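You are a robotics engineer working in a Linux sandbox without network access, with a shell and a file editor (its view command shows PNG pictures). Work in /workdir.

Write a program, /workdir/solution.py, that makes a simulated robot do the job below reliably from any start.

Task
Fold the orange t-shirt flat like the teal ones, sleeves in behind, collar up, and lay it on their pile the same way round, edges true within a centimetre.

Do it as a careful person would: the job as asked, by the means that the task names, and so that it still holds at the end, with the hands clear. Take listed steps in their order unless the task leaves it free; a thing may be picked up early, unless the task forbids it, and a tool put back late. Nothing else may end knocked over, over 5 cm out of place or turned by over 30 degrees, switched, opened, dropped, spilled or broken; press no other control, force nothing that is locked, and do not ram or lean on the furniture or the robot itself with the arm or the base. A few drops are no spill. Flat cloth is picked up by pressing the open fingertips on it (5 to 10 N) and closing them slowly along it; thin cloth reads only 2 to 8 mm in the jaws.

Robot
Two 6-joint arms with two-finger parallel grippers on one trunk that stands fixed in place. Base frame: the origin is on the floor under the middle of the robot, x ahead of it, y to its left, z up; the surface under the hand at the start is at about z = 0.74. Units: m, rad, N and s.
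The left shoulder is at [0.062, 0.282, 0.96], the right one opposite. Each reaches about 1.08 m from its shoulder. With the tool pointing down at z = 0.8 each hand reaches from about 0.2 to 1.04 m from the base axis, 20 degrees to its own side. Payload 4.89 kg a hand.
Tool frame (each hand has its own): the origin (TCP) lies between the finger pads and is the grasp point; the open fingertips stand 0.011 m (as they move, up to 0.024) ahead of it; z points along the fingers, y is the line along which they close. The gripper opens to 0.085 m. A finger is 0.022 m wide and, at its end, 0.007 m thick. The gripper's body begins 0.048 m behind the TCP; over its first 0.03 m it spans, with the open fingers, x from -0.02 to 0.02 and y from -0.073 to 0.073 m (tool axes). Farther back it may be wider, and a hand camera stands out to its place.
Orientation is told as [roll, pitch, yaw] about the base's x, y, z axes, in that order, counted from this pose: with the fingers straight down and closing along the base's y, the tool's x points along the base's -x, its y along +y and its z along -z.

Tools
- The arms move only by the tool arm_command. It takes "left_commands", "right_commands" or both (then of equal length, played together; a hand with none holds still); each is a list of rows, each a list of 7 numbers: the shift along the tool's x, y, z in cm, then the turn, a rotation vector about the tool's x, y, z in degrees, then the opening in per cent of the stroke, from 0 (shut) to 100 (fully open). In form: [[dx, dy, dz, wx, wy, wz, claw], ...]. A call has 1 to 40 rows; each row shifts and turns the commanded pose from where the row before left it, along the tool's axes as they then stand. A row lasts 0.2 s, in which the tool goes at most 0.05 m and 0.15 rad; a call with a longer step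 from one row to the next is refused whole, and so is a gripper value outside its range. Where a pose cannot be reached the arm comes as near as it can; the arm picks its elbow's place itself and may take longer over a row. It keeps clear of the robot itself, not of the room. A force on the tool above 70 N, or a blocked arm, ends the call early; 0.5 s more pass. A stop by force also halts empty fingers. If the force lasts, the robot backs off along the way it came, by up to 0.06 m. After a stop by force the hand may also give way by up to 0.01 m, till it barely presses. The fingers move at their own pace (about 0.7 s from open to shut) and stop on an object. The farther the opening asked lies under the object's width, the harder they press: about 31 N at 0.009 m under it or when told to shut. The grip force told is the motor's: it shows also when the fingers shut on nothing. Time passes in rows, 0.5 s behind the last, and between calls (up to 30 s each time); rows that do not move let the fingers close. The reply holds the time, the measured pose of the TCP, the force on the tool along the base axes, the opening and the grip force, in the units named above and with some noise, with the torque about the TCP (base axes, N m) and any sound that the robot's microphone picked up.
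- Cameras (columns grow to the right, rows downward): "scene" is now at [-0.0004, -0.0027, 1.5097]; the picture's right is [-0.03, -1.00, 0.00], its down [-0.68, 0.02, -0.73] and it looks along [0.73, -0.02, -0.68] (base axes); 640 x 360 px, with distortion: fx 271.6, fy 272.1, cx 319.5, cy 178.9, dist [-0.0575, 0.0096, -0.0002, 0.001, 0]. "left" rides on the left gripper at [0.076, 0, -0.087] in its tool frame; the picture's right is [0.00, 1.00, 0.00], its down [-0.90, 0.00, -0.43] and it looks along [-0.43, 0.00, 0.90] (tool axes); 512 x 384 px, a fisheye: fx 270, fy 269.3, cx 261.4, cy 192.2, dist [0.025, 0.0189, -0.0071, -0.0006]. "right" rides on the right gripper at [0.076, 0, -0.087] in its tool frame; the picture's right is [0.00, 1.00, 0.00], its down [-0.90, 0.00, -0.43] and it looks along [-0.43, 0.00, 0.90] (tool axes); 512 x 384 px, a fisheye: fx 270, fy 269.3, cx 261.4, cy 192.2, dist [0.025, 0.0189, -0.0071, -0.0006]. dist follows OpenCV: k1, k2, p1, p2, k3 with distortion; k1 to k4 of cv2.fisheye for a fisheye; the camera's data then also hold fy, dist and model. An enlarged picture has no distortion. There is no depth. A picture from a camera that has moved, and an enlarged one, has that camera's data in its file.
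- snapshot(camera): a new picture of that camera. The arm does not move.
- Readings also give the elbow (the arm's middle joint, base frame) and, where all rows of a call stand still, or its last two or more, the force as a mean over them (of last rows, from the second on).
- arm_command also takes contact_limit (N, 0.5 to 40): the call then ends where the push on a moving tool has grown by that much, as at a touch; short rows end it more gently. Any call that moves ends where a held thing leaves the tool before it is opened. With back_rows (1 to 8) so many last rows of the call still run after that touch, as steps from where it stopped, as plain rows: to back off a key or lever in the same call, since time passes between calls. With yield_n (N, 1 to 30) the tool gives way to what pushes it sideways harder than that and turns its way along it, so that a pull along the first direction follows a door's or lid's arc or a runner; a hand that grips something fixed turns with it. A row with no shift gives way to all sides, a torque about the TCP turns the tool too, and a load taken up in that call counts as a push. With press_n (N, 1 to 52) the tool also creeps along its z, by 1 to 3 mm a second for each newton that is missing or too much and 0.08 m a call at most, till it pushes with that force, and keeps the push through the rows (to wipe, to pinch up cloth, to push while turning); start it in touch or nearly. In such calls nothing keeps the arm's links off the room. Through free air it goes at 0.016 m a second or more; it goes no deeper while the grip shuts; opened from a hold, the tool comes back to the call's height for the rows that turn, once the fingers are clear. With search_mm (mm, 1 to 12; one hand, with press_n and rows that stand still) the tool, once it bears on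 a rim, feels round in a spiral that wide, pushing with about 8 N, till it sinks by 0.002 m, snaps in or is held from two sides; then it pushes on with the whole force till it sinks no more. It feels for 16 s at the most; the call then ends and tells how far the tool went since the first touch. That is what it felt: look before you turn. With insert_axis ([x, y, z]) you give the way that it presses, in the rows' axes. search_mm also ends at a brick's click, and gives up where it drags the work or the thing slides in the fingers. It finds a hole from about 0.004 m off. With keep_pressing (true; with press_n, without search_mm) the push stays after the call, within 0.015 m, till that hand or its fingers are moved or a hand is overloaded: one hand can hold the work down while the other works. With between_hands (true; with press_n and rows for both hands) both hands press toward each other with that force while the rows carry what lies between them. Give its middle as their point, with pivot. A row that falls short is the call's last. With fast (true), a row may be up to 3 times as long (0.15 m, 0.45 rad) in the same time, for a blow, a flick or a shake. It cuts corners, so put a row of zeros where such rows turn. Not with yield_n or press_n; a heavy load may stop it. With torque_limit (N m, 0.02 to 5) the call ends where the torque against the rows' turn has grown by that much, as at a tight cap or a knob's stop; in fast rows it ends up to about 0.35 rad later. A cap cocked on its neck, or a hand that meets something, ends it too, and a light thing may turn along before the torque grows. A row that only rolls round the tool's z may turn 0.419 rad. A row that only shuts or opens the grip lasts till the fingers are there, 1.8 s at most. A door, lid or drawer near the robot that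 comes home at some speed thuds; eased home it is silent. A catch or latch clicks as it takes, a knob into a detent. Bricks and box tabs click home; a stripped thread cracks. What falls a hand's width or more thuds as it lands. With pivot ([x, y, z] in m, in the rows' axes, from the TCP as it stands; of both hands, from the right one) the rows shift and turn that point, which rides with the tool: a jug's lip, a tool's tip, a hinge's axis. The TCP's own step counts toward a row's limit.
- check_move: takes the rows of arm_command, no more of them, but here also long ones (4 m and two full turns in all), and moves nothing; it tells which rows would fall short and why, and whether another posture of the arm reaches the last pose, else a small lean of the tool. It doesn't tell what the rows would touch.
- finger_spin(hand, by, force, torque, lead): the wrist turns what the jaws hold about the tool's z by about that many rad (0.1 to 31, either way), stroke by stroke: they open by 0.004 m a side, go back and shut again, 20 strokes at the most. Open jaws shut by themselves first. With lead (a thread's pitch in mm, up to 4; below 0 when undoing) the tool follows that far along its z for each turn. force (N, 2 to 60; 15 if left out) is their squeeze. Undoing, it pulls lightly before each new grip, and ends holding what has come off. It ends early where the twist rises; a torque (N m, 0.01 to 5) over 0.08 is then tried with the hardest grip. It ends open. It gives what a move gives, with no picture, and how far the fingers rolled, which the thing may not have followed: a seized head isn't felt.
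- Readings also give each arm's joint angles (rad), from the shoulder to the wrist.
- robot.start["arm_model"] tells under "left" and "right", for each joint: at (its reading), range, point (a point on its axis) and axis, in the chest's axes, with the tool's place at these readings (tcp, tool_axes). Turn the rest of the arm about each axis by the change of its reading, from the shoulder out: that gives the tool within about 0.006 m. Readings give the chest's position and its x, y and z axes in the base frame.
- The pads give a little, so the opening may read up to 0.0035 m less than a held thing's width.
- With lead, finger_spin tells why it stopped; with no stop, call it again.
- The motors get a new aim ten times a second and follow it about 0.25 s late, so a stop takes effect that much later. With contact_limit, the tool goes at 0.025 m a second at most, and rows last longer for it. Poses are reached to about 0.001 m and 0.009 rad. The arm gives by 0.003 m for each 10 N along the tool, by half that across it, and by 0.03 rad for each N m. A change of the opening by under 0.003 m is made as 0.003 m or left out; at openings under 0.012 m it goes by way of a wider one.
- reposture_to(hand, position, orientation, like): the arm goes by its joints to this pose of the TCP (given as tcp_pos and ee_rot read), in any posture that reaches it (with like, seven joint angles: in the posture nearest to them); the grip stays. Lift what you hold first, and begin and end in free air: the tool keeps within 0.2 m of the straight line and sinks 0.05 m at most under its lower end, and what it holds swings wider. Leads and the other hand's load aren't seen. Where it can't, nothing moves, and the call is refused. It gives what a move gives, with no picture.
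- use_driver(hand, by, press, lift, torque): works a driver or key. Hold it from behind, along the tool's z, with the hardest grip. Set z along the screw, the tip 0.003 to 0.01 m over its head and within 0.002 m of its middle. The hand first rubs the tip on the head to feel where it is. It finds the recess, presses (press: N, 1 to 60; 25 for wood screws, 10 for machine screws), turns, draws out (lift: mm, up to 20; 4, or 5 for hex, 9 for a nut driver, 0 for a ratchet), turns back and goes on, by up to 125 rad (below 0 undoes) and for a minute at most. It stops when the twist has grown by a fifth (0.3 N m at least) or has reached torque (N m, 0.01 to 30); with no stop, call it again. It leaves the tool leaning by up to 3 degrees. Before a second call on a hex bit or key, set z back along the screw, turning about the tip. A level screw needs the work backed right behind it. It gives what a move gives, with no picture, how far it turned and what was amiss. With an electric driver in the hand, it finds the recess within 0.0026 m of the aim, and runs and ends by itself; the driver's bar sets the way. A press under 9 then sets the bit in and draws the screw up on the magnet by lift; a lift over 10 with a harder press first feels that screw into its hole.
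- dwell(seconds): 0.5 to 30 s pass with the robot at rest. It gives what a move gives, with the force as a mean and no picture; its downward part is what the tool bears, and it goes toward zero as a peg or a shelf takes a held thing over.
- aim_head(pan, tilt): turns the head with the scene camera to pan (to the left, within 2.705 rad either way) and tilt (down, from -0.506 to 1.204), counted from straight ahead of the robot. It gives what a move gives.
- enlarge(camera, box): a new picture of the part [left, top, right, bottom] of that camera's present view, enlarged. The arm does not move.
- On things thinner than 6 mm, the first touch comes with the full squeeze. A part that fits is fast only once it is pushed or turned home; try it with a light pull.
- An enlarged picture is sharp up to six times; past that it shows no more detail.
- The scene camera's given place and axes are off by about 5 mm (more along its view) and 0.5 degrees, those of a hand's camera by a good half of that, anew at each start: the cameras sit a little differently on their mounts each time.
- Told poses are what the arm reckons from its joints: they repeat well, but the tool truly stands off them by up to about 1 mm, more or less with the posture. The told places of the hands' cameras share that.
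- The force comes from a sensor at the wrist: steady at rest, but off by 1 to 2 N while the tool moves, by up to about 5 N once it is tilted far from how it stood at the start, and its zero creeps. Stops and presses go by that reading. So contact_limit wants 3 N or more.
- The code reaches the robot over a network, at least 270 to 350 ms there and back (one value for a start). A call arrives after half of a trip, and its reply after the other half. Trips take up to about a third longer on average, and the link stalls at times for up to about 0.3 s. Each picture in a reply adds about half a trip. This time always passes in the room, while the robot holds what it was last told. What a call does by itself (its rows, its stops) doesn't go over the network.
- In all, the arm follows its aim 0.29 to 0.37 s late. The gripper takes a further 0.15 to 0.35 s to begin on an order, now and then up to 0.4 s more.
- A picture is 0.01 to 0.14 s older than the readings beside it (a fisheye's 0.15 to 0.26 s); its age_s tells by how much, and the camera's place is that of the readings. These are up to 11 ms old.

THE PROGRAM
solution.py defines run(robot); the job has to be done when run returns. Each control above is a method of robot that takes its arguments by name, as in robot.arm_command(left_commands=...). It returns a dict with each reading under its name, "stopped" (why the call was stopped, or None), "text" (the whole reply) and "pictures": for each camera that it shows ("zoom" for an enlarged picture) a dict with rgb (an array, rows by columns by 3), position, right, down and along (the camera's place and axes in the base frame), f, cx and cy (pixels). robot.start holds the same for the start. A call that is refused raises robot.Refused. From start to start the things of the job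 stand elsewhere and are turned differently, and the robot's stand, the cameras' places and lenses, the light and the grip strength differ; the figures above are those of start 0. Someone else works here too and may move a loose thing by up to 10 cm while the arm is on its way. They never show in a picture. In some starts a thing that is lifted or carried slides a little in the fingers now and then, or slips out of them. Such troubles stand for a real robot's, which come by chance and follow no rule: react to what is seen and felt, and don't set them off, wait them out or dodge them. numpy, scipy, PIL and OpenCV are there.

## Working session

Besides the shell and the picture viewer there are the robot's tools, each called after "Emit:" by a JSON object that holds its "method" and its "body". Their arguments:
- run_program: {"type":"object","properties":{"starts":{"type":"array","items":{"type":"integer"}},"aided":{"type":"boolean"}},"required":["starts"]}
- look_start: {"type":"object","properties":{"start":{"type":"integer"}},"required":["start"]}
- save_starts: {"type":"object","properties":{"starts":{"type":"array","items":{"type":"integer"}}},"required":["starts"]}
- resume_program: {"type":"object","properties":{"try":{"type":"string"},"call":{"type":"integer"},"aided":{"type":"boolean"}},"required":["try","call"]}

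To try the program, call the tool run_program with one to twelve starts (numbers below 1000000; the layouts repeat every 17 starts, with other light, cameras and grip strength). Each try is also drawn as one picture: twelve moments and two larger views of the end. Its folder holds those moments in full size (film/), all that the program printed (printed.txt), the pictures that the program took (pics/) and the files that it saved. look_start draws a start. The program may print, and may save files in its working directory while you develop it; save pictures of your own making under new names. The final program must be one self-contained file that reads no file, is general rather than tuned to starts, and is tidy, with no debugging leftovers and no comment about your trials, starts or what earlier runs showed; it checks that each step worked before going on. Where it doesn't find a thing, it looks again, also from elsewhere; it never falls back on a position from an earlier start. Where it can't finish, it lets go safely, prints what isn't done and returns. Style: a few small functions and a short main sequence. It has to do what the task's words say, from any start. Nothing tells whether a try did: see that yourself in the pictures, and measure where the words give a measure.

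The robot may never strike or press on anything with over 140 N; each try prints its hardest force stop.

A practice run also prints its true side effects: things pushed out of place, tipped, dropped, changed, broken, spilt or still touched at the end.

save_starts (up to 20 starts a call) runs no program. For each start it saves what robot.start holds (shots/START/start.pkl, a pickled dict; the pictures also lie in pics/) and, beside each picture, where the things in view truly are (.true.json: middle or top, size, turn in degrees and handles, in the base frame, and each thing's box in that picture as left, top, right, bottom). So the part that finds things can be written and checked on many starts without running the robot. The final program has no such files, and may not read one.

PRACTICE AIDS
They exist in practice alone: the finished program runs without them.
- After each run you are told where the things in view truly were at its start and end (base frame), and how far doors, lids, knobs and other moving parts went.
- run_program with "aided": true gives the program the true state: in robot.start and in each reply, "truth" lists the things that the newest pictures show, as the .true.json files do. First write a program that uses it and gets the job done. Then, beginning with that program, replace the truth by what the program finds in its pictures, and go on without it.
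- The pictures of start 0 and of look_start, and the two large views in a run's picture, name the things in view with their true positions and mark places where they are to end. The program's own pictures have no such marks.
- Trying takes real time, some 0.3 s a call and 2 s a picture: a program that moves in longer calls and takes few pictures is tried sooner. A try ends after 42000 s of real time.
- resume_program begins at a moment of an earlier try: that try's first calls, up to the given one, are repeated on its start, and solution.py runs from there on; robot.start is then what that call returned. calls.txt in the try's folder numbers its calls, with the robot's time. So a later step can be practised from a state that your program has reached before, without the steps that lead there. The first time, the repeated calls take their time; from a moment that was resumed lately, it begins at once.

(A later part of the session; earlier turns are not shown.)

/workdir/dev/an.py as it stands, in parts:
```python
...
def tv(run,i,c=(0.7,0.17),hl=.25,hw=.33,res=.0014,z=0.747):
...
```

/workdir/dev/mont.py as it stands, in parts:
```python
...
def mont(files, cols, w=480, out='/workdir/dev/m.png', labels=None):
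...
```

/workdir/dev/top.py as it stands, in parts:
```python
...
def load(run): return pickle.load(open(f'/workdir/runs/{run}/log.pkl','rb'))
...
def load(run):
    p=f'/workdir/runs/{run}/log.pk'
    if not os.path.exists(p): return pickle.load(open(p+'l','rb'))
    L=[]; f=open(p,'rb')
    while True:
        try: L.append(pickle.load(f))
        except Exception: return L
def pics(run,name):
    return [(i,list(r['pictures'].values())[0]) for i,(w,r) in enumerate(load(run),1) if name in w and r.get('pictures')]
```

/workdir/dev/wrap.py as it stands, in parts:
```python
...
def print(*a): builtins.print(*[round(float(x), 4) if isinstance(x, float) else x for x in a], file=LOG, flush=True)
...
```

Emit:
{"method": "run_program", "body": {"starts": [42,43,44,45,46,47,48,49,50,51,52,53], "aided": true}}

```text
start 42: the program ran to its end; ended at 251 s after 94 calls; force stops 0; side effects: none; picture: runs/022_start42/film.png
truly, at the start (base frame, m): orange t-shirt middle [0.823, -0.104, 0.766], its own corners (two of the hem, then the upper outer ends) [[0.838, -0.115, 0.741], [0.822, -0.05, 0.741], [0.812, -0.009, 0.745], [0.865, -0.194, 0.741]], the middle of its top edge [0.857, 0.006, 0.741], 24% lying open
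truly, at the end (base frame, m): orange t-shirt middle [0.796, -0.381, 0.796], its own corners (two of the hem, then the upper outer ends) [[0.885, -0.338, 0.788], [0.843, -0.453, 0.801], [0.869, -0.366, 0.788], [0.827, -0.4, 0.801]], the middle of its top edge [0.903, -0.387, 0.783], 29% lying open
/workdir/runs/022_start42

start 43: the program ran to its end; ended at 339 s after 123 calls; force stops 0; side effects: none; picture: runs/022_start43/film.png
truly, at the start (base frame, m): orange t-shirt middle [0.771, 0.213, 0.766], its own corners (two of the hem, then the upper outer ends) [[0.79, 0.212, 0.741], [0.742, 0.258, 0.741], [0.711, 0.287, 0.745], [0.855, 0.16, 0.741]], the middle of its top edge [0.74, 0.324, 0.741], 24% lying open; folded teal t-shirt middle [0.791, -0.217, 0.771], turned -122.0 degrees; folded teal t-shirt middle [0.789, -0.208, 0.75], turned -125.0 degrees
truly, at the end (base frame, m): orange t-shirt middle [0.774, -0.213, 0.796], its own corners (two of the hem, then the upper outer ends) [[0.858, -0.221, 0.786], [0.773, -0.324, 0.787], [0.833, -0.252, 0.792], [0.801, -0.253, 0.788]], the middle of its top edge [0.888, -0.246, 0.783], 29% lying open
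/workdir/runs/022_start43

start 44: the program ran to its end; ended at 294 s after 107 calls; force stops 0; side effects: none; picture: runs/022_start44/film.png
truly, at the start (base frame, m): orange t-shirt middle [0.765, -0.087, 0.766], its own corners (two of the hem, then the upper outer ends) [[0.78, -0.098, 0.741], [0.765, -0.033, 0.741], [0.755, 0.008, 0.745], [0.806, -0.177, 0.741]], the middle of its top edge [0.799, 0.023, 0.741], 24% lying open; folded teal t-shirt middle [0.72, -0.494, 0.771], turned -87.0 degrees; folded teal t-shirt middle [0.72, -0.489, 0.75], turned -89.0 degrees
truly, at the end (base frame, m): orange t-shirt middle [0.612, 0.242, 0.752], its own corners (two of the hem, then the upper outer ends) [[0.612, 0.263, 0.741], [0.643, 0.003, 0.743], [0.483, 0.087, 0.744], [0.647, 0.469, 0.757]], the middle of its top edge [0.586, 0.241, 0.76], 43% lying open; folded teal t-shirt middle [0.722, -0.49, 0.771], turned -87.0 degrees; folded teal t-shirt middle [0.721, -0.485, 0.75], turned -90.0 degrees
/workdir/runs/022_start44

start 45: the program ran to its end; ended at 364 s after 131 calls; force stops 0; side effects: none; picture: runs/022_start45/film.png
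truly, at the start (base frame, m): orange t-shirt middle [0.848, -0.148, 0.766], its own corners (two of the hem, then the upper outer ends) [[0.863, -0.16, 0.741], [0.85, -0.094, 0.741], [0.842, -0.053, 0.745], [0.885, -0.24, 0.741]], the middle of its top edge [0.887, -0.04, 0.741], 24% lying open; folded teal t-shirt middle [0.83, -0.51, 0.771], turned -93.0 degrees; folded teal t-shirt middle [0.828, -0.51, 0.75], turned -95.0 degrees
truly, at the end (base frame, m): orange t-shirt middle [0.745, 0.195, 0.748], its own corners (two of the hem, then the upper outer ends) [[0.617, 0.39, 0.743], [0.566, 0.319, 0.742], [0.863, 0.171, 0.743], [0.806, 0.123, 0.745]], the middle of its top edge [0.886, 0.047, 0.743], 54% lying open
/workdir/runs/022_start45

start 46: the program ran to its end; ended at 380 s after 138 calls; force stops 0; side effects: none; picture: runs/022_start46/film.png
truly, at the start (base frame, m): orange t-shirt middle [0.85, -0.079, 0.766], its own corners (two of the hem, then the upper outer ends) [[0.865, -0.09, 0.741], [0.849, -0.025, 0.741], [0.839, 0.016, 0.745], [0.892, -0.168, 0.741]], the middle of its top edge [0.883, 0.031, 0.741], 24% lying open
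truly, at the end (base frame, m): orange t-shirt middle [0.649, 0.185, 0.748], its own corners (two of the hem, then the upper outer ends) [[0.546, -0.026, 0.744], [0.703, 0.068, 0.756], [0.883, 0.231, 0.741], [0.628, 0.303, 0.756]], the middle of its top edge [0.668, 0.358, 0.743], 62% lying open
/workdir/runs/022_start46

start 47: the program ran to its end; ended at 322 s after 112 calls; force stops 0; side effects: none; picture: runs/022_start47/film.png
truly, at the start (base frame, m): orange t-shirt middle [0.84, -0.124, 0.766], its own corners (two of the hem, then the upper outer ends) [[0.859, -0.128, 0.741], [0.817, -0.076, 0.741], [0.791, -0.043, 0.745], [0.916, -0.188, 0.741]], the middle of its top edge [0.824, -0.01, 0.741], 24% lying open
truly, at the end (base frame, m): orange t-shirt middle [0.851, 0.197, 0.748], its own corners (two of the hem, then the upper outer ends) [[0.666, 0.352, 0.751], [0.651, 0.061, 0.744], [0.954, -0.016, 0.741], [0.895, 0.387, 0.748]], the middle of its top edge [0.96, 0.224, 0.742], 72% lying open
/workdir/runs/022_start47

start 48: the program ran to its end; ended at 266 s after 101 calls; force stops 0; side effects: none; picture: runs/022_start48/film.png
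truly, at the start (base frame, m): orange t-shirt middle [0.834, 0.243, 0.766], its own corners (two of the hem, then the upper outer ends) [[0.853, 0.242, 0.741], [0.802, 0.286, 0.741], [0.77, 0.313, 0.745], [0.92, 0.194, 0.741]], the middle of its top edge [0.797, 0.352, 0.741], 24% lying open; folded teal t-shirt middle [0.834, -0.106, 0.771], turned -97.0 degrees; folded teal t-shirt middle [0.832, -0.109, 0.75], turned -99.0 degrees
truly, at the end (base frame, m): orange t-shirt middle [0.638, 0.11, 0.753], its own corners (two of the hem, then the upper outer ends) [[0.644, 0.233, 0.748], [0.618, 0.146, 0.748], [0.689, 0.055, 0.741], [0.556, 0.054, 0.758]], the middle of its top edge [0.768, 0.037, 0.77], 39% lying open
/workdir/runs/022_start48

start 49: the program ran to its end; ended at 287 s after 102 calls; force stops 0; side effects: none; picture: runs/022_start49/film.png
truly, at the start (base frame, m): orange t-shirt middle [0.82, 0.064, 0.766], its own corners (two of the hem, then the upper outer ends) [[0.835, 0.052, 0.741], [0.822, 0.118, 0.741], [0.814, 0.159, 0.745], [0.858, -0.027, 0.741]], the middle of its top edge [0.859, 0.173, 0.741], 24% lying open
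truly, at the end (base frame, m): orange t-shirt middle [0.62, 0.228, 0.753], its own corners (two of the hem, then the upper outer ends) [[0.663, 0.476, 0.745], [0.699, 0.271, 0.742], [0.622, 0.072, 0.741], [0.665, 0.168, 0.748]], the middle of its top edge [0.539, 0.104, 0.742], 35% lying open
/workdir/runs/022_start49

start 50: the program ran to its end; ended at 300 s after 114 calls; force stops 0; side effects: none; picture: runs/022_start50/film.png
truly, at the start (base frame, m): orange t-shirt middle [0.77, -0.011, 0.766], its own corners (two of the hem, then the upper outer ends) [[0.788, -0.012, 0.741], [0.739, 0.033, 0.741], [0.708, 0.062, 0.745], [0.854, -0.062, 0.741]], the middle of its top edge [0.736, 0.1, 0.741], 24% lying open; folded teal t-shirt middle [0.802, -0.43, 0.771], turned -119.0 degrees; folded teal t-shirt middle [0.801, -0.421, 0.75], turned -122.0 degrees
truly, at the end (base frame, m): orange t-shirt middle [0.823, 0.198, 0.75], its own corners (two of the hem, then the upper outer ends) [[0.775, 0.341, 0.742], [0.71, 0.252, 0.742], [0.703, 0.022, 0.741], [0.878, 0.216, 0.741]], the middle of its top edge [0.918, 0.095, 0.767], 61% lying open
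/workdir/runs/022_start50

start 51: the program ran to its end; ended at 356 s after 126 calls; force stops 0; side effects: none; picture: runs/022_start51/film.png
truly, at the start (base frame, m): orange t-shirt middle [0.793, -0.017, 0.766], its own corners (two of the hem, then the upper outer ends) [[0.812, -0.019, 0.741], [0.767, 0.03, 0.741], [0.738, 0.061, 0.745], [0.873, -0.075, 0.741]], the middle of its top edge [0.769, 0.096, 0.741], 24% lying open
truly, at the end (base frame, m): orange t-shirt middle [0.813, -0.396, 0.795], its own corners (two of the hem, then the upper outer ends) [[0.858, -0.341, 0.783], [0.891, -0.468, 0.789], [0.889, -0.372, 0.783], [0.861, -0.405, 0.788]], the middle of its top edge [0.92, -0.33, 0.786], 31% lying open
/workdir/runs/022_start51

start 52: the program ran to its end; ended at 342 s after 119 calls; force stops 0; side effects: none; picture: runs/022_start52/film.png
truly, at the start (base frame, m): orange t-shirt middle [0.775, 0.002, 0.766], its own corners (two of the hem, then the upper outer ends) [[0.789, -0.011, 0.741], [0.778, 0.055, 0.741], [0.771, 0.097, 0.745], [0.809, -0.091, 0.741]], the middle of its top edge [0.817, 0.109, 0.741], 24% lying open
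truly, at the end (base frame, m): orange t-shirt middle [0.682, 0.115, 0.746], its own corners (two of the hem, then the upper outer ends) [[0.772, 0.329, 0.742], [0.529, 0.321, 0.742], [0.643, 0.02, 0.761], [0.901, 0.028, 0.741]], the middle of its top edge [0.665, -0.073, 0.742], 78% lying open
/workdir/runs/022_start52

start 53: the program ran to its end; ended at 321 s after 112 calls; force stops 0; side effects: none; picture: runs/022_start53/film.png
truly, at the start (base frame, m): orange t-shirt middle [0.781, -0.048, 0.766], its own corners (two of the hem, then the upper outer ends) [[0.795, -0.061, 0.741], [0.786, 0.005, 0.741], [0.781, 0.047, 0.745], [0.813, -0.142, 0.741]], the middle of its top edge [0.826, 0.058, 0.741], 24% lying open; folded teal t-shirt middle [0.794, -0.349, 0.771], turned -116.0 degrees; folded teal t-shirt middle [0.793, -0.34, 0.75], turned -119.0 degrees
truly, at the end (base frame, m): orange t-shirt middle [0.738, 0.111, 0.749], its own corners (two of the hem, then the upper outer ends) [[0.548, -0.011, 0.742], [0.626, -0.081, 0.744], [0.809, 0.203, 0.745], [0.844, 0.126, 0.741]], the middle of its top edge [0.866, 0.258, 0.742], 49% lying open
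/workdir/runs/022_start53
```

```bash
cd /workdir; for s in $(seq 42 53); do echo "== $s"; grep -v '^\[' runs/022_start$s/log.txt | grep -v '^pile' | sed 's/np.float64//g; s/array//g' | cut -c1-230; done
```

```text
== 42
flat Place(centre=([0.8 , 0.08]), heading=(-1.5436531683845378)) [0.145 0.148] -0.2664 0.13 0.0052
strip Outline(centre=([0.686, 0.175]), heading=(-0.771849969314426), length=(0.4215874834453517), width=([0.171, 0.163, 0.17 , 0.171, 0.173, 0.173, 0.173, 0.171, 0.174, 0.173, 0.173, 0.174, 0.171, 0.164, 0.163])) 0.0058 [0.07  0.0
packet [0.002 0.002 0.003 0.009] [-0.085 -0.087 -0.089 -0.091 -0.091 -0.093 -0.096 -0.098 -0.098 -0.098 -0.1   -0.1  ] [0.093 0.093 0.095 0.095 0.097 0.099 0.1   0.102 0.104 0.106 0.106 0.104] [-0.033  0.007] 0.0056
== 43
fold_and_stack: the right hand holds no cloth
flat Place(centre=([0.675, 0.225]), heading=(1.4495390508249346)) [0.143 0.132] -0.2574 0.1356 0.005
strip Outline(centre=([0.727, 0.1  ]), heading=(0.743806267044928), length=(0.4218558209460859), width=([0.162, 0.168, 0.17 , 0.172, 0.173, 0.174, 0.174, 0.174, 0.173, 0.171, 0.173, 0.173, 0.167, 0.155, 0.151])) 0.0053 [0.069 0.00
packet [0.004 0.009 0.006 0.004] [-0.084 -0.086 -0.09  -0.091 -0.093 -0.093 -0.102 -0.108 -0.108 -0.102 -0.101 -0.101] [0.098 0.098 0.096 0.097 0.097 0.097 0.098 0.096 0.094 0.09  0.085 0.083] [-0.034  0.012] 0.0052
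== 44
variant face-down
fold_and_stack: the cloth has an unexpected outline
fold_and_stack: the right hand holds no cloth
Not done: the orange shirt does not lie neatly folded on the pile.
== 45
variant mirrored
fold_and_stack: the shirt does not lie face up
flat Place(centre=([0.671, 0.105]), heading=(-1.5389616837863018)) [0.123 0.122] -0.2368 0.1394 0.005
strip Outline(centre=([0.733, 0.204]), heading=(-0.7250809970672344), length=(0.4320192189718588), width=([0.17 , 0.167, 0.166, 0.172, 0.173, 0.175, 0.177, 0.177, 0.18 , 0.181, 0.183, 0.185, 0.183, 0.183, 0.179])) 0.0051 [ 0.057 -
fold_and_stack: the sides are not folded neatly
Not done: the orange shirt does not lie neatly folded on the pile.
== 46
flat Place(centre=([0.793, 0.059]), heading=(-1.5634844220051844)) [0.136 0.163] -0.2779 0.1242 0.0046
strip Outline(centre=([0.701, 0.169]), heading=(-0.7821833668729192), length=(0.4331903426621114), width=([0.17 , 0.171, 0.173, 0.174, 0.174, 0.173, 0.174, 0.174, 0.175, 0.175, 0.175, 0.177, 0.175, 0.174, 0.168])) 0.0056 [0.074 0.
packet [0.002 0.005 0.004 0.011] [-0.086 -0.087 -0.089 -0.093 -0.095 -0.099 -0.103 -0.103 -0.104 -0.104 -0.1   -0.1  ] [0.096 0.097 0.097 0.099 0.101 0.101 0.105 0.107 0.11  0.112 0.112 0.11 ] [-0.037  0.01 ] 0.0053
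fold_and_stack: the shirt's edges are not true to the pile's
fold_and_stack: the cloth has an unexpected outline
Not done: the orange shirt does not lie neatly folded on the pile.
== 47
variant face-down
flat Place(centre=([0.678, 0.078]), heading=(-1.4821719297354352)) [0.118 0.139] -0.2383 0.1231 0.005
fold_and_stack: the shirt does not lie flat
fold_and_stack: the cloth has an unexpected outline
Not done: the orange shirt does not lie neatly folded on the pile.
== 48
fold_and_stack: stopped in row 13 (right hand): the held thing left the tool; the commanded pose is now the measured one
fold_and_stack: the shirt does not lie face up
Not done: the orange shirt does not lie neatly folded on the pile.
== 49
variant mirrored
fold_and_stack: the right hand holds no cloth
fold_and_stack: the right hand holds no cloth
Not done: the orange shirt does not lie neatly folded on the pile.
== 50
variant face-down
fold_and_stack: the cloth has an unexpected outline
fold_and_stack: the cloth has an unexpected outline
Not done: the orange shirt does not lie neatly folded on the pile.
== 51
fold_and_stack: the right hand holds no cloth
flat Place(centre=([0.669, 0.217]), heading=(1.5145859605364662)) [0.14  0.126] -0.2512 0.1338 0.005
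strip Outline(centre=([0.732, 0.097]), heading=(0.7883588489783797), length=(0.41632210813557546), width=([0.161, 0.167, 0.168, 0.171, 0.175, 0.174, 0.174, 0.173, 0.173, 0.171, 0.168, 0.167, 0.17 , 0.165, 0.158])) 0.0051 [0.07 0.0
packet [0.002 0.009 0.006 0.006] [-0.082 -0.084 -0.088 -0.092 -0.094 -0.1   -0.102 -0.102 -0.1   -0.098 -0.099 -0.101] [0.096 0.094 0.094 0.094 0.096 0.096 0.096 0.098 0.098 0.096 0.093 0.091] [-0.025  0.017] 0.0051
fold_and_stack: the shirt's edges are not true to the pile's
Not done: the orange shirt does not lie neatly folded on the pile.
== 52
variant mirrored
flat Place(centre=([0.677, 0.213]), heading=(1.450288518026252)) [0.142 0.109] -0.2492 0.138 0.0051
fold_and_stack: the shirt does not lie flat
flat Place(centre=([0.679, 0.067]), heading=(-1.3892771474079435)) [0.115 0.156] -0.2274 0.1355 0.0051
fold_and_stack: the shirt does not lie flat
Not done: the orange shirt does not lie neatly folded on the pile.
== 53
fold_and_stack: the right hand holds no cloth
flat Place(centre=([0.678, 0.215]), heading=(1.5878102717089912)) [0.129 0.134] -0.2464 0.1317 0.0047
strip Outline(centre=([0.727, 0.1  ]), heading=(0.7789904851644672), length=(0.4347889143620516), width=([0.16 , 0.16 , 0.16 , 0.161, 0.163, 0.163, 0.167, 0.17 , 0.168, 0.167, 0.163, 0.167, 0.168, 0.165, 0.164])) 0.005 [0.074 0.01
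fold_and_stack: the sides are not folded neatly
Not done: the orange shirt does not lie neatly folded on the pile.
```

```bash
cd /workdir; for s in 43 44 48 49 51 53; do echo "== $s"; grep -B4 -A1 -E '^fold_and_stack: (the right hand|stopped)' runs/022_start$s/log.txt | cut -c1-260; done
```

```text
== 43
[41] snap fold_and_stack/take_shoulder w2283 t=None 
[42] arm_ take_shoulder/pinch w2371 t=113.5 r:[0.8025, 0.1861, 0.7754][0.167, -0.18, -0.067] F[1.0, -0.6, -0.3] 38.5 
[43] arm_ pinch/touch_down w2432 t=115.1 r:[0.8031, 0.1862, 0.7697][0.166, -0.18, -0.067] F[1.3, 0.0, 1.3] 38.5 stopped in row 3 (right hand): the force on the tool changed by as much as was asked; the commanded pose now l
[44] arm_ take_shoulder/pinch w2723 t=123.3 r:[0.8043, 0.1866, 0.7672][0.166, -0.18, -0.067] F[0.1, -1.9, 5.8] 0.0 
fold_and_stack: the right hand holds no cloth
[45] arm_ let_go/open w2810 t=125.7 r:[0.8043, 0.1871, 0.7682][0.164, -0.18, -0.066] F[0.6, 0.7, 2.2] 51.3 
== 44
[82] snap fold_and_stack/take_shoulder w5194 t=None 
[83] arm_ take_shoulder/pinch w5275 t=236.2 r:[0.8097, 0.2283, 0.7747][0.247, -0.323, 0.044] F[-0.3, 1.0, -1.3] 38.9 
[84] arm_ pinch/touch_down w5327 t=237.7 r:[0.8099, 0.2281, 0.7715][0.248, -0.324, 0.044] F[0.0, 0.9, 0.3] 38.9 stopped in row 3 (right hand): the force on the tool changed by as much as was asked; the commanded pose now l
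[85] arm_ take_shoulder/pinch w5453 t=241.2 r:[0.8126, 0.2306, 0.7674][0.25, -0.326, 0.049] F[-1.4, -0.4, 6.4] 0.0 
fold_and_stack: the right hand holds no cloth
Not done: the orange shirt does not lie neatly folded on the pile.
== 48
[42] arm_ take_shoulder/pinch w2803 t=115.7 l:[0.6508, 0.0113, 0.7757][0.002, -0.002, -0.211] F[0.4, 0.0, -0.8] 38.0 
[43] arm_ pinch/touch_down w2884 t=117.5 l:[0.6514, 0.0113, 0.7667][0.004, -0.002, -0.209] F[-0.1, 0.4, 2.1] 38.0 stopped in row 4 (left hand): the force on the tool changed by as much as was asked; the commanded pose now li
[44] arm_ take_shoulder/pinch w3286 t=125.7 l:[0.6513, 0.0111, 0.7676][0.0, -0.004, -0.209] F[-0.6, 1.1, 6.6] 3.1 
[45] arm_ fold_and_stack/lay_flat w3415 t=129.1 l:[0.6252, 0.2463, 1.1555][0.001, -0.005, 1.269] F[0.2, 0.0, -1.6] 2.1 r:[0.6027, -0.0092, 1.1685][-0.002, -0.004, 1.585] F[0.1, -0.1, 0.1] 0.0 stopped in row 13 (right hand): the held thing left the tool; the co
fold_and_stack: stopped in row 13 (right hand): the held thing left the tool; the commanded pose is now the measured one
[46] arm_ let_go/open w3459 t=131.1 r:[0.6025, -0.0093, 1.1688][-0.002, -0.004, 1.585] F[-0.2, -0.2, -0.3] 51.5 
== 49
[48] snap fold_and_stack/take_shoulder w3590 t=None 
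[49] arm_ take_shoulder/pinch w3666 t=141.7 r:[0.7889, 0.2522, 0.775][0.258, -0.335, 0.082] F[0.8, -0.9, -0.7] 38.1 
[50] arm_ pinch/touch_down w3719 t=143.2 r:[0.7891, 0.2518, 0.7726][0.256, -0.335, 0.082] F[0.7, -0.8, 0.4] 38.1 stopped in row 3 (right hand): the force on the tool changed by as much as was asked; the commanded pose now l
[51] arm_ take_shoulder/pinch w3819 t=146.3 r:[0.7917, 0.254, 0.7687][0.255, -0.34, 0.082] F[0.0, -2.1, 6.0] 0.0 
fold_and_stack: the right hand holds no cloth
[52] arm_ let_go/open w3911 t=149.1 r:[0.7915, 0.2543, 0.7715][0.253, -0.342, 0.082] F[0.5, -1.1, 2.6] 51.3 
--
[77] snap fold_and_stack/take_shoulder w6195 t=None 
[78] arm_ take_shoulder/pinch w6280 t=226.0 r:[0.745, 0.2267, 0.7757][0.134, -0.119, -0.063] F[0.7, -0.3, -0.5] 38.7 
[79] arm_ pinch/touch_down w6329 t=227.6 r:[0.745, 0.2265, 0.7693][0.132, -0.119, -0.063] F[0.5, -0.4, 1.4] 38.7 stopped in row 4 (right hand): the force on the tool changed by as much as was asked; the commanded pose now l
[80] arm_ take_shoulder/pinch w6601 t=235.7 r:[0.7462, 0.227, 0.7679][0.129, -0.122, -0.063] F[0.0, -1.7, 5.5] 0.0 
fold_and_stack: the right hand holds no cloth
Not done: the orange shirt does not lie neatly folded on the pile.
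== 51
[41] snap fold_and_stack/take_shoulder w2505 t=None 
[42] arm_ take_shoulder/pinch w2596 t=114.6 r:[0.7781, 0.2226, 0.7752][0.194, -0.185, -0.089] F[0.4, -0.7, 0.1] 38.8 
[43] arm_ pinch/touch_down w2655 t=116.2 r:[0.7782, 0.2223, 0.7701][0.192, -0.183, -0.087] F[0.6, -0.4, 1.8] 38.8 stopped in row 3 (right hand): the force on the tool changed by as much as was asked; the commanded pose now l
[44] arm_ take_shoulder/pinch w3013 t=124.7 r:[0.78, 0.2229, 0.767][0.192, -0.187, -0.087] F[-0.4, -1.5, 6.0] 0.0 
fold_and_stack: the right hand holds no cloth
[45] arm_ let_go/open w3092 t=126.9 r:[0.7798, 0.2234, 0.7685][0.19, -0.188, -0.087] F[0.4, -0.8, 3.5] 51.6 
== 53
[41] snap fold_and_stack/take_shoulder w2624 t=None 
[42] arm_ take_shoulder/pinch w2710 t=117.9 r:[0.7877, 0.2107, 0.7747][0.187, -0.181, -0.089] F[0.0, 1.4, 0.1] 38.3 
[43] arm_ pinch/touch_down w2762 t=119.4 r:[0.7875, 0.2106, 0.7719][0.185, -0.181, -0.089] F[0.3, 2.0, 1.8] 38.3 stopped in row 3 (right hand): the force on the tool changed by as much as was asked; the commanded pose now l
[44] arm_ take_shoulder/pinch w3065 t=127.7 r:[0.7893, 0.2119, 0.7693][0.185, -0.185, -0.089] F[-0.2, -0.2, 5.8] 0.0 
fold_and_stack: the right hand holds no cloth
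[45] arm_ let_go/open w3153 t=130.3 r:[0.7888, 0.2125, 0.7708][0.185, -0.185, -0.087] F[0.0, 1.4, 2.5] 50.8 
```

```bash
cd /workdir; cat dev/top.py dev/an.py dev/pk.py dev/mont.py; cut -c1-200 runs/022_start42/log.txt | grep '^\[' | head -100
```

```text
import os,sys,pickle,cv2,numpy as np
sys.path.insert(0,'/workdir/dev')
from mont import mont
def project(pic, P):
    d = np.asarray(P, float) - np.asarray(pic["position"])
    z = np.maximum(d @ np.asarray(pic["along"]), 1e-3)
    x, y = d @ np.asarray(pic["right"]) / z, d @ np.asarray(pic["down"]) / z
    k = pic.get("dist"); r2 = x * x + y * y
    if k is not None and pic["model"] == "fisheye":
        r = np.sqrt(r2) + 1e-9; t = np.arctan(r)
        s = t * (1 + k[0] * t**2 + k[1] * t**4 + k[2] * t**6 + k[3] * t**8) / r
        x, y = x * s, y * s
    elif k is not None:
        s = 1 + k[0] * r2 + k[1] * r2**2 + k[4] * r2**3
        x, y = x * s + 2 * k[2] * x * y + k[3] * (r2 + 2 * x * x), y * s + k[2] * (r2 + 2 * y * y) + 2 * k[3] * x * y
    return np.stack([pic["f"] * x + pic["cx"], pic.get("fy", pic["f"]) * y + pic["cy"]], -1)
def top(pic,c,th,z,hl=.16,hw=.16,res=.0007,box=None,grid=0.05):
    f=np.array([np.cos(th),np.sin(th),0]); l=np.array([-f[1],f[0],0])
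    u,v=np.meshgrid(np.arange(hl,-hl,-res),np.arange(hw,-hw,-res),indexing='ij')
    uv=project(pic,np.array([c[0],c[1],z])+u[...,None]*f+v[...,None]*l).astype(np.float32)
    im=cv2.remap(pic['rgb'][:,:,::-1].copy(),uv[...,0],uv[...,1],cv2.INTER_CUBIC)
    px=lambda a,b:(int((hw-b)/res),int((hl-a)/res))
    if grid:
        for a in np.arange(-.5,.5,grid):
            for b in np.arange(-.5,.5,grid): cv2.circle(im,px(a,b),2 if abs(a)+abs(b)>1e-6 else 4,(255,0,0),-1)
    if box: cv2.rectangle(im,px(box[0]/2,box[1]/2),px(-box[0]/2,-box[1]/2),(0,0,255),1)
    return im
def load(run): return pickle.load(open(f'/workdir/runs/{run}/log.pkl','rb'))
def pic(run,i): return list(load(run)[i-1][1]['pictures'].values())[0]
import functools
@functools.lru_cache(4)
def load(run):
    p=f'/workdir/runs/{run}/log.pk'
    if not os.path.exists(p): return pickle.load(open(p+'l','rb'))
    L=[]; f=open(p,'rb')
    while True:
        try: L.append(pickle.load(f))
        except Exception: return L
def pics(run,name):
    return [(i,list(r['pictures'].values())[0]) for i,(w,r) in enumerate(load(run),1) if name in w and r.get('pictures')]
import sys; sys.path.insert(0,'/workdir/dev')
from top import *
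def orange_truth(r):
    for t in r.get('truth',[]):
        if 'orange' in str(t.get('name','')) : return t
def mark(im,c,hl,hw,res,p,col,txt=''):
    q=(int((hw-(p[1]-c[1]))/res),int((hl-(p[0]-c[0]))/res)); cv2.circle(im,q,5,col,2); cv2.putText(im,txt,(q[0]+6,q[1]-4),0,0.5,col,2)
def tv(run,i,c=(0.7,0.17),hl=.25,hw=.33,res=.0014,z=0.747):
    L=load(run); r=L[i-1][1]; p=list(r['pictures'].values())[0]
    im=top(p,c,0,z,hl,hw,res,grid=0)
    t=orange_truth(r)
    if t:
        for k,q in enumerate(t['own_corners']): mark(im,c,hl,hw,res,q,(255,0,0),'HHSS'[k])
        mark(im,c,hl,hw,res,t['neck'],(255,0,255),'N')
    for w,r2 in L[i:i+8]:
        if 'touch_down' in w:
            for h in ('left','right'): 
                if r2[h+'_tcp_pos'][2]<0.83: mark(im,c,hl,hw,res,r2[h+'_tcp_pos'],(0,255,0),h[0])
            break
    return im
# pk.py COLS WIDTH run:idx,idx,... : montage of pictures from log.pkl
import sys,pickle,cv2
sys.path.insert(0,'/workdir/dev')
from mont import mont
ims=[];labs=[]
for a in sys.argv[3:]:
    run,_,sel=a.partition(':')
    from top import load; L=load(run)
    for i,(w,r) in enumerate(L,1):
        if sel and str(i) not in sel.split(','): continue
        for k,p in r.get('pictures',{}).items():
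            ims.append(p['rgb'][:,:,::-1].copy()); labs.append(f'{run.replace("_start","/")} {i} {k}')
mont(ims,int(sys.argv[1]),int(sys.argv[2]),labels=labs)
print(labs)
import sys, cv2, numpy as np, glob
def mont(files, cols, w=480, out='/workdir/dev/m.png', labels=None):
    ims=[]
    for i,f in enumerate(files):
        im=cv2.imread(f) if isinstance(f,str) else f
        s=w/im.shape[1]; im=cv2.resize(im,None,fx=s,fy=s,interpolation=cv2.INTER_AREA)[:, :w]
        lab = labels[i] if labels else (f.replace('runs/','').replace('pics/','').replace('start','').replace('.png','') if isinstance(f,str) else '')
        cv2.putText(im,lab,(3,14),0,0.45,(0,0,0),3); cv2.putText(im,lab,(3,14),0,0.45,(255,255,255),1)
        ims.append(im)
    rows=[]
    for r in range(0,len(ims),cols):
        g=ims[r:r+cols]; H=max(i.shape[0] for i in g)
        row=np.zeros((H,w*cols,3),np.uint8)
        for k,i in enumerate(g): row[:i.shape[0],k*w:k*w+i.shape[1]]=i
        rows.append(row)
    cv2.imwrite(out,np.vstack(rows))
if __name__=='__main__':
    mont(sys.argv[3:],int(sys.argv[1]),int(sys.argv[2]))
[1] arm_ let_go/open w3 t=1.4 l:[0.6051, 0.2735, 1.0859][0.0, 0.0, 0.0] F[0.1, 0.1, -0.2] 51.1 r:[0.493, -0.2654, 1.0829][0.0, 0.0, 0.0] F[-0.3, 0.4, 0.1] 51.1 
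[2] arm_ park_spare_hands/let_go w6 t=2.7 l:[0.6055, 0.2736, 1.1656][0.0, -0.001, 0.0] F[0.3, -0.1, -0.6] 51.1 r:[0.4932, -0.265, 1.1627][0.0, -0.002, 0.0] F[-0.2, 0.9, -0.2] 51.1 
[3] arm_ lay_out/park_spare_hands w12 t=5.0 l:[0.3793, 0.4001, 1.0049][-0.003, -0.003, 0.0] F[0.2, 0.3, 0.1] 51.1 r:[0.379, -0.3999, 1.0053][0.003, -0.002, 0.0] F[-0.7, 0.6, -0.3] 51.1 
[4] aim_ pinch_end/search w16 t=6.5 
[5] enla pinch_end/search w18 t=None 
[6] arm_ pinch_end/pinch w27 t=10.8 l:[0.8372, 0.013, 0.8442][-0.002, -0.004, -1.326] F[-0.2, -0.2, 1.3] 38.3 
[7] arm_ pinch/touch_down w144 t=15.2 l:[0.8378, 0.0129, 0.7686][-0.002, -0.006, -1.325] F[-0.1, -0.4, 2.4] 38.3 stopped in row 15 (left hand): the force on the tool changed by as much as was asked; t
[8] arm_ pinch_end/pinch w434 t=22.7 l:[0.8383, 0.0131, 0.7689][0.002, -0.005, -1.325] F[-1.2, -0.2, 6.5] 4.9 
[9] arm_ lay_down/trail w743 t=29.9 l:[0.6199, 0.4486, 0.8195][-0.003, 0.005, -1.325] F[-0.4, -0.2, 0.5] 4.0 
[10] arm_ let_go/open w814 t=32.6 l:[0.6201, 0.4496, 0.8192][-0.003, 0.005, -1.325] F[-0.2, -0.1, 0.2] 50.8 
[11] arm_ lay_down/let_go w817 t=34.0 l:[0.6199, 0.4495, 0.8992][-0.002, 0.005, -1.325] F[-0.2, 0.3, -0.1] 50.8 
[12] arm_ bring/locate w820 t=35.1 r:[0.3802, -0.4, 1.0043][0.0, 0.0, 0.0] F[-0.5, -0.6, 0.2] 51.1 
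[13] enla locate/search w823 t=None 
[14] arm_ locate/look_down w831 t=39.0 r:[0.8058, -0.3352, 1.0471][0.002, 0.122, 1.572] F[0.1, -0.2, 0.0] 85.1 
[15] snap locate/look_down w833 t=None 
[16] arm_ bring/slide w843 t=43.5 r:[0.779, -0.3842, 0.8145][0.003, 0.002, -0.164] F[-0.5, 1.1, 0.5] 85.1 
[17] arm_ slide/touch_down w850 t=45.6 r:[0.7798, -0.3844, 0.7919][0.003, 0.002, -0.162] F[-0.4, 0.4, -0.1] 85.1 stopped in row 6 (right hand): the force on the tool changed by as much as was asked; t
[18] arm_ bring/slide w857 t=47.1 r:[0.7798, -0.3844, 0.7877][0.0, 0.0, -0.162] F[-1.5, 0.3, 7.2] 85.7 
[19] arm_ bring/slide w874 t=50.4 r:[0.651, -0.2515, 0.7867][-0.004, -0.009, 0.002] F[2.8, -3.4, 8.8] 85.7 
[20] arm_ bring/slide w881 t=51.9 r:[0.6492, -0.2502, 0.8225][0.005, 0.0, 0.002] F[-0.1, 0.5, 0.0] 85.1 
[21] arm_ bring/slide w885 t=53.3 r:[0.6489, -0.2505, 0.9025][0.005, 0.0, 0.002] F[-0.3, 1.2, 0.2] 85.1 
[22] arm_ locate/look_down w892 t=56.6 r:[0.6798, -0.1997, 1.0453][0.002, 0.122, 1.574] F[-0.5, -0.3, 0.7] 85.1 
[23] snap locate/look_down w895 t=None 
[24] arm_ fold_and_stack/hold_opposite_corners w903 t=60.5 r:[0.38, -0.3992, 1.0043][-0.002, -0.007, -0.002] F[-0.4, 0.8, 0.9] 85.1 
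[25] enla pinch_end/search w905 t=None 
[26] arm_ pinch_end/pinch w922 t=64.2 l:[0.7006, 0.0524, 0.7754][-0.002, 0.002, -0.976] F[0.4, 0.1, 0.5] 38.9 
[27] arm_ pinch/touch_down w970 t=65.9 l:[0.7014, 0.0523, 0.7653][0.0, 0.0, -0.976] F[0.1, -0.1, 1.9] 38.9 stopped in row 4 (left hand): the force on the tool changed by as much as was asked; the comm
[28] arm_ pinch_end/pinch w1159 t=73.8 l:[0.7013, 0.0519, 0.7665][0.003, 0.002, -0.977] F[-1.8, 0.7, 7.3] 4.9 
[29] arm_ hold_opposite_corners/trail w1324 t=81.0 l:[0.6187, 0.5011, 0.8963][-0.002, -0.005, -0.976] F[0.0, -0.7, 0.1] 4.3 
[30] enla pinch_end/search w1336 t=None 
[31] arm_ pinch_end/pinch w1447 t=85.3 r:[0.5582, 0.1374, 0.7761][0.0, 0.002, 1.424] F[-0.1, 1.0, 0.9] 38.0 
[32] arm_ pinch/touch_down w1499 t=87.0 r:[0.5585, 0.1373, 0.7652][0.0, 0.0, 1.424] F[-0.9, 0.7, 3.1] 38.0 stopped in row 4 (right hand): the force on the tool changed by as much as was asked; the com
[33] arm_ pinch_end/pinch w1799 t=94.3 r:[0.5589, 0.1372, 0.7666][-0.005, 0.003, 1.424] F[-0.2, 0.5, 7.3] 4.9 
[34] arm_ fold_and_stack/hold_opposite_corners w1966 t=98.1 l:[0.6209, 0.3457, 1.1995][0.0, -0.004, -0.976] F[-0.3, -0.3, 0.2] 4.3 r:[0.6218, -0.0464, 1.1959][0.004, -0.005, 1.424] F[-0.9, 0.3, 0.8] 4
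[35] arm_ hold_opposite_corners/pull_taut w2092 t=101.3 l:[0.6208, 0.3945, 1.2002][0.002, 0.002, -0.976] F[0.4, -1.8, -0.2] 4.9 r:[0.6211, -0.0938, 1.1959][0.004, -0.007, 1.424] F[-1.0, 2.8, -0.5] 4.3
[36] arm_ fold_and_stack/hold_opposite_corners w2296 t=106.5 l:[0.5693, 0.3881, 0.8005][-0.003, -0.003, -0.975] F[0.4, -1.2, 0.1] 4.9 r:[0.5703, -0.0916, 0.8006][0.0, 0.001, 1.426] F[-0.1, 2.2, 0.2] 4
[37] enla take_shoulder/search w2312 t=None 
[38] arm_ let_go/open w2389 t=108.8 r:[0.5704, -0.0921, 0.8005][0.0, 0.0, 1.426] F[-0.1, 1.4, 0.4] 51.7 
[39] arm_ take_shoulder/let_go w2438 t=110.1 r:[0.5703, -0.0922, 0.8808][0.0, 0.0, 1.426] F[-0.1, 0.1, 0.6] 51.7 
[40] arm_ fold_and_stack/take_shoulder w2580 t=114.0 l:[0.5189, 0.3868, 0.8204][-0.004, -0.002, -0.977] F[0.4, -0.2, -0.1] 4.3 r:[0.7705, 0.1335, 1.0234][0.201, -0.124, -0.007] F[-0.5, 0.9, 0.9] 85.1 
[41] snap fold_and_stack/take_shoulder w2592 t=None 
[42] arm_ take_shoulder/pinch w2671 t=116.7 r:[0.7738, 0.2095, 0.7758][0.152, -0.159, -0.043] F[0.5, 1.1, 1.2] 38.9 
[43] arm_ pinch/touch_down w2726 t=118.3 r:[0.7742, 0.2095, 0.7692][0.15, -0.159, -0.043] F[0.5, 0.7, 1.4] 38.9 stopped in row 4 (right hand): the force on the tool changed by as much as was asked; th
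[44] arm_ take_shoulder/pinch w3035 t=126.0 r:[0.7755, 0.21, 0.768][0.153, -0.162, -0.045] F[-0.6, -0.1, 6.9] 3.2 
[45] arm_ fold_and_stack/lay_flat w3163 t=129.9 l:[0.6188, 0.2945, 1.2235][0.0, -0.003, -1.571] F[-0.4, -0.3, 0.0] 4.3 r:[0.6202, 0.0047, 1.2192][-0.005, 0.0, -1.575] F[-0.2, 0.6, 0.1] 2.0 
[46] arm_ lay_flat/pull_taut w3236 t=132.7 l:[0.6191, 0.3338, 1.2243][0.0, -0.009, -1.571] F[-0.2, -1.9, 0.2] 4.3 r:[0.6202, -0.0348, 1.2188][-0.003, 0.001, -1.572] F[0.2, 2.5, 1.1] 2.0 stopped in row
[47] enla fold_and_stack/lay_flat w3244 t=None 
[48] arm_ fold_and_stack/lay_flat w3392 t=139.0 l:[0.931, 0.3338, 0.7797][0.0, 0.007, -1.571] F[-0.1, -1.4, -0.2] 4.3 r:[0.9262, -0.0309, 0.7783][0.187, 0.082, -1.56] F[0.6, 1.2, 1.3] 2.0 
[49] arm_ let_go/open w3437 t=140.9 l:[0.931, 0.3339, 0.7798][0.0, 0.007, -1.571] F[0.0, -0.3, 0.0] 51.1 r:[0.9262, -0.031, 0.7783][0.187, 0.082, -1.56] F[0.8, 0.8, 0.4] 51.1 
[50] arm_ lay_flat/let_go w3468 t=142.2 l:[0.9313, 0.3339, 0.8591][0.0, 0.007, -1.571] F[0.0, 0.0, -0.4] 51.1 r:[0.9266, -0.0306, 0.8588][0.185, 0.082, -1.56] F[0.0, 0.8, 0.6] 51.1 
[51] arm_ fold_sides/fold_line w3489 t=146.8 l:[0.762, 0.1595, 1.1663][-0.019, 0.061, -0.002] F[-0.4, -0.1, -0.1] 85.1 r:[0.3803, -0.3982, 1.0059][-0.002, 0.004, -0.002] F[0.8, 0.1, 0.5] 85.1 
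[52] snap fold_sides/fold_line w3491 t=None 
[53] arm_ fold_sides/pinch w3513 t=152.1 l:[0.7089, 0.3304, 0.7772][-0.002, 0.0, -1.541] F[0.0, -0.1, 0.1] 38.9 r:[0.7193, -0.0384, 0.7773][0.0, -0.002, 1.595] F[0.1, 0.6, 1.5] 38.9 
[54] arm_ pinch/touch_down w3544 t=153.8 l:[0.709, 0.3303, 0.7654][-0.002, 0.0, -1.541] F[-0.2, -0.3, 2.3] 38.9 r:[0.7194, -0.0382, 0.7649][-0.002, -0.002, 1.595] F[-0.8, 0.0, 2.4] 38.9 stopped in row
[55] arm_ fold_sides/pinch w3825 t=161.9 l:[0.709, 0.3299, 0.7666][0.005, 0.0, -1.541] F[0.4, 0.2, 8.5] 4.0 r:[0.72, -0.0378, 0.7664][-0.003, -0.003, 1.597] F[1.0, -0.9, 8.0] 4.3 
[56] arm_ fold_and_stack/fold_sides w3927 t=165.5 l:[0.7321, 0.333, 1.1491][-0.007, -0.001, -1.55] F[-0.3, -0.5, 0.2] 3.6 r:[0.7385, -0.0378, 1.1506][-0.017, -0.005, 1.597] F[-0.8, 1.3, 0.2] 3.2 
[57] arm_ fold_sides/pull_taut w3983 t=167.5 l:[0.7315, 0.3516, 1.1492][-0.007, -0.003, -1.55] F[-0.3, -2.4, -0.2] 3.6 r:[0.7386, -0.0542, 1.1508][-0.017, -0.007, 1.597] F[0.8, 2.4, 0.0] 3.2 stopped i
[58] arm_ fold_and_stack/fold_sides w4049 t=169.6 l:[0.4937, 0.2575, 1.1247][0.007, 0.003, -0.78] F[1.1, -0.5, -0.2] 3.6 r:[0.7729, -0.0214, 1.124][-0.08, 0.019, 2.36] F[-0.1, 1.3, 0.8] 3.2 
[59] arm_ fold_and_stack/fold_sides w4197 t=174.5 l:[0.4925, 0.2554, 0.7766][0.492, -0.004, -0.787] F[0.1, 0.5, 1.0] 3.6 r:[0.7717, -0.0247, 0.7768][-0.501, 0.005, 2.351] F[0.3, 2.1, 1.1] 3.2 
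[60] arm_ fold_sides/open w4248 t=176.1 l:[0.4926, 0.2556, 0.7766][0.491, -0.004, -0.787] F[-0.6, 1.1, 1.3] 16.7 r:[0.7719, -0.0244, 0.7766][-0.499, 0.005, 2.351] F[0.2, 1.3, 2.0] 17.3 
[61] arm_ fold_and_stack/fold_sides w4276 t=177.8 l:[0.455, 0.2202, 0.8824][0.503, -0.002, -0.787] F[-0.2, 0.2, 1.0] 16.7 r:[0.7355, -0.06, 0.8822][-0.498, -0.007, 2.36] F[0.5, 1.3, 1.2] 17.3 
[62] arm_ fold_and_stack/measure_strip w4281 t=180.1 l:[0.3802, 0.3986, 1.0052][0.0, 0.0, 0.0] F[-0.2, -0.7, 0.4] 16.7 
[63] arm_ measure_strip/look_down w4290 t=183.4 r:[0.685, 0.1749, 1.0483][-0.016, -0.138, 0.782] F[-0.2, 1.5, 0.1] 85.1 
[64] snap measure_strip/look_down w4293 t=None 
[65] arm_ locate/look_down w4303 t=187.5 r:[0.6821, -0.2027, 1.0451][0.002, 0.117, 1.581] F[-0.6, 0.5, 0.5] 85.1 
[66] snap locate/look_down w4306 t=None 
[67] arm_ fold_and_stack/fold_onto_pile w4320 t=193.3 l:[0.7641, 0.2765, 0.9257][0.0, -0.283, -2.344] F[-0.1, -0.5, -0.4] 50.8 r:[0.5857, 0.0937, 0.9241][0.0, -0.279, 0.806] F[0.5, 1.0, 0.7] 51.1 
[68] arm_ fold_onto_pile/pinch w4334 t=195.2 l:[0.7051, 0.2143, 0.7753][0.0, -0.278, -2.337] F[0.1, -1.2, 0.3] 50.8 r:[0.6474, 0.1549, 0.7754][0.0, -0.281, 0.8] F[-0.1, 1.3, 1.0] 51.1 
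[69] arm_ pinch/touch_down w4395 t=196.8 l:[0.7055, 0.2144, 0.7673][0.0, -0.276, -2.337] F[0.1, -0.4, 2.6] 50.8 r:[0.6478, 0.1549, 0.767][0.0, -0.279, 0.798] F[-0.3, 1.7, 2.2] 51.7 stopped in row 4 (l
[70] arm_ fold_onto_pile/pinch w4557 t=200.5 l:[0.7061, 0.2146, 0.7699][0.0, -0.272, -2.337] F[1.0, -1.0, 8.6] 7.2 r:[0.6473, 0.1563, 0.7698][0.0, -0.283, 0.8] F[-0.4, 1.7, 10.0] 7.2 
[71] arm_ fold_and_stack/fold_onto_pile w4702 t=203.7 l:[0.8192, 0.1059, 1.0496][0.075, -0.255, -2.365] F[-0.6, -1.8, -0.5] 6.5 r:[0.7612, 0.0409, 1.0482][0.0, -0.279, 0.799] F[0.4, 2.5, -0.3] 6.5 
[72] arm_ fold_and_stack/fold_onto_pile w4841 t=207.0 l:[0.7973, -0.204, 1.0517][0.269, -0.48, -1.661] F[0.2, -3.2, -0.1] 6.5 r:[0.802, -0.2957, 1.0549][-0.002, -0.285, 1.576] F[-0.9, 3.6, 1.4] 5.9 
[73] arm_ fold_and_stack/fold_onto_pile w5045 t=210.9 l:[0.5712, -0.2097, 0.8177][0.67, -0.22, -1.728] F[0.3, -1.9, 1.8] 6.5 r:[0.571, -0.2983, 0.818][-0.665, -0.222, 1.754] F[1.5, 3.1, 2.9] 5.2 
[74] arm_ fold_onto_pile/open w5157 t=213.3 l:[0.571, -0.2094, 0.8167][0.67, -0.22, -1.728] F[-0.2, -0.4, 1.4] 18.4 r:[0.5706, -0.2989, 0.8179][-0.665, -0.216, 1.754] F[1.5, 1.1, 1.5] 18.4 
[75] arm_ fold_and_stack/fold_onto_pile w5210 t=215.2 l:[0.5042, -0.148, 0.9183][0.672, -0.228, -1.738] F[0.3, -1.0, 0.8] 18.4 r:[0.506, -0.3607, 0.9195][-0.669, -0.227, 1.754] F[1.6, 2.1, 1.9] 18.4 
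[76] arm_ fold_and_stack/check_on_pile w5220 t=218.7 l:[0.3788, 0.3997, 1.0077][0.004, -0.002, 0.002] F[-0.1, -0.6, -0.2] 18.4 
[77] arm_ check_on_pile/look_down w5226 t=220.8 r:[0.6782, -0.2026, 1.0456][0.002, 0.128, 1.582] F[-0.1, 0.0, 0.2] 85.1 
[78] snap check_on_pile/look_down w5228 t=None 
[79] arm_ succeeds/put_back w5232 t=222.7 l:[0.3801, 0.3997, 1.0045][-0.002, 0.0, 0.002] F[-0.2, -0.6, 0.5] 18.4 
[80] arm_ put_back/look_down w5236 t=223.8 r:[0.6783, -0.2034, 1.0467][0.0, 0.115, 1.581] F[0.3, -0.4, -0.5] 85.1 
[81] snap put_back/look_down w5238 t=None 
[82] arm_ locate/look_down w5242 t=225.5 r:[0.6782, -0.2025, 1.0455][-0.002, 0.124, 1.581] F[-0.3, -0.5, -0.5] 85.1 
[83] snap locate/look_down w5244 t=None 
[84] arm_ bring/slide w5257 t=229.9 r:[0.6462, -0.2497, 0.8408][0.007, 0.007, 0.003] F[-0.1, 0.4, 0.7] 85.1 
[85] arm_ slide/touch_down w5347 t=232.6 r:[0.6469, -0.2496, 0.8033][0.009, 0.005, 0.004] F[0.7, 0.6, 2.6] 85.1 stopped in row 9 (right hand): the force on the tool changed by as much as was asked; th
[86] arm_ bring/slide w5429 t=234.1 r:[0.6465, -0.2492, 0.8018][0.009, 0.003, 0.004] F[1.4, 0.3, 6.6] 85.7 
[87] arm_ bring/slide w5645 t=237.5 r:[0.7783, -0.3832, 0.801][0.0, -0.005, -0.157] F[-1.9, 2.5, 9.8] 85.7 
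[88] arm_ bring/slide w5713 t=239.0 r:[0.7791, -0.3842, 0.8361][-0.007, -0.002, -0.156] F[-0.4, 0.3, 0.0] 85.1 
[89] arm_ bring/slide w5716 t=240.3 r:[0.7791, -0.3842, 0.9165][-0.007, -0.002, -0.156] F[0.3, -1.5, 0.1] 85.1 
[90] arm_ locate/look_down w5724 t=243.6 r:[0.8159, -0.3401, 1.0459][0.0, 0.115, 1.41] F[-0.4, 0.0, 0.0] 85.1 
[91] snap locate/look_down w5727 t=None 
[92] arm_ let_go/open w5733 t=246.3 l:[0.38, 0.3997, 1.0046][-0.002, 0.0, 0.002] F[-0.2, -0.2, 0.3] 51.1 r:[0.8158, -0.3401, 1.0459][-0.002, 0.124, 1.407] F[0.5, 0.0, 0.5] 51.1 
[93] arm_ park_spare_hands/let_go w5737 t=247.6 l:[0.3796, 0.3995, 1.0846][0.0, -0.003, 0.002] F[-0.5, -0.2, -0.3] 51.1 r:[0.817, -0.3399, 1.1256][-0.003, 0.122, 1.409] F[0.2, 0.3, 0.5] 51.1 
[94] arm_ free_hands/park_spare_hands w5745 t=250.8 l:[0.3802, 0.3995, 1.0055][-0.001, 0.0, 0.002] F[-0.5, 0.0, 0.5] 51.1 r:[0.3795, -0.4006, 1.0065][0.002, 0.002, 0.0] F[-1.0, 0.1, 1.2] 51.1 
```

```bash
cd /workdir; cat > dev/a1.py <<'EOF'
import sys; sys.path.insert(0,'/workdir/dev')
from an import *
ims=[];labs=[]
for s in range(42,54):
    run=f'022_start{s}'; L=load(run)
    for i,p in pics(run,'snap fold_and_stack/take_shoulder'):
        w=None
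        for w2,r2 in L[i:i+4]:
            if 'touch_down' in w2: w=1
            elif w: break
        wd=f"{r2['left_gripper_width']*1000:.1f}/{r2['right_gripper_width']*1000:.1f}"
        ims.append(tv(run,i,c=(0.68,0.17),res=.0016)); labs.append(f'{s} {i} {wd}')
mont(ims,5,400,labels=labs); print(len(ims))
EOF
python3 dev/a1.py
```

```text
23
```

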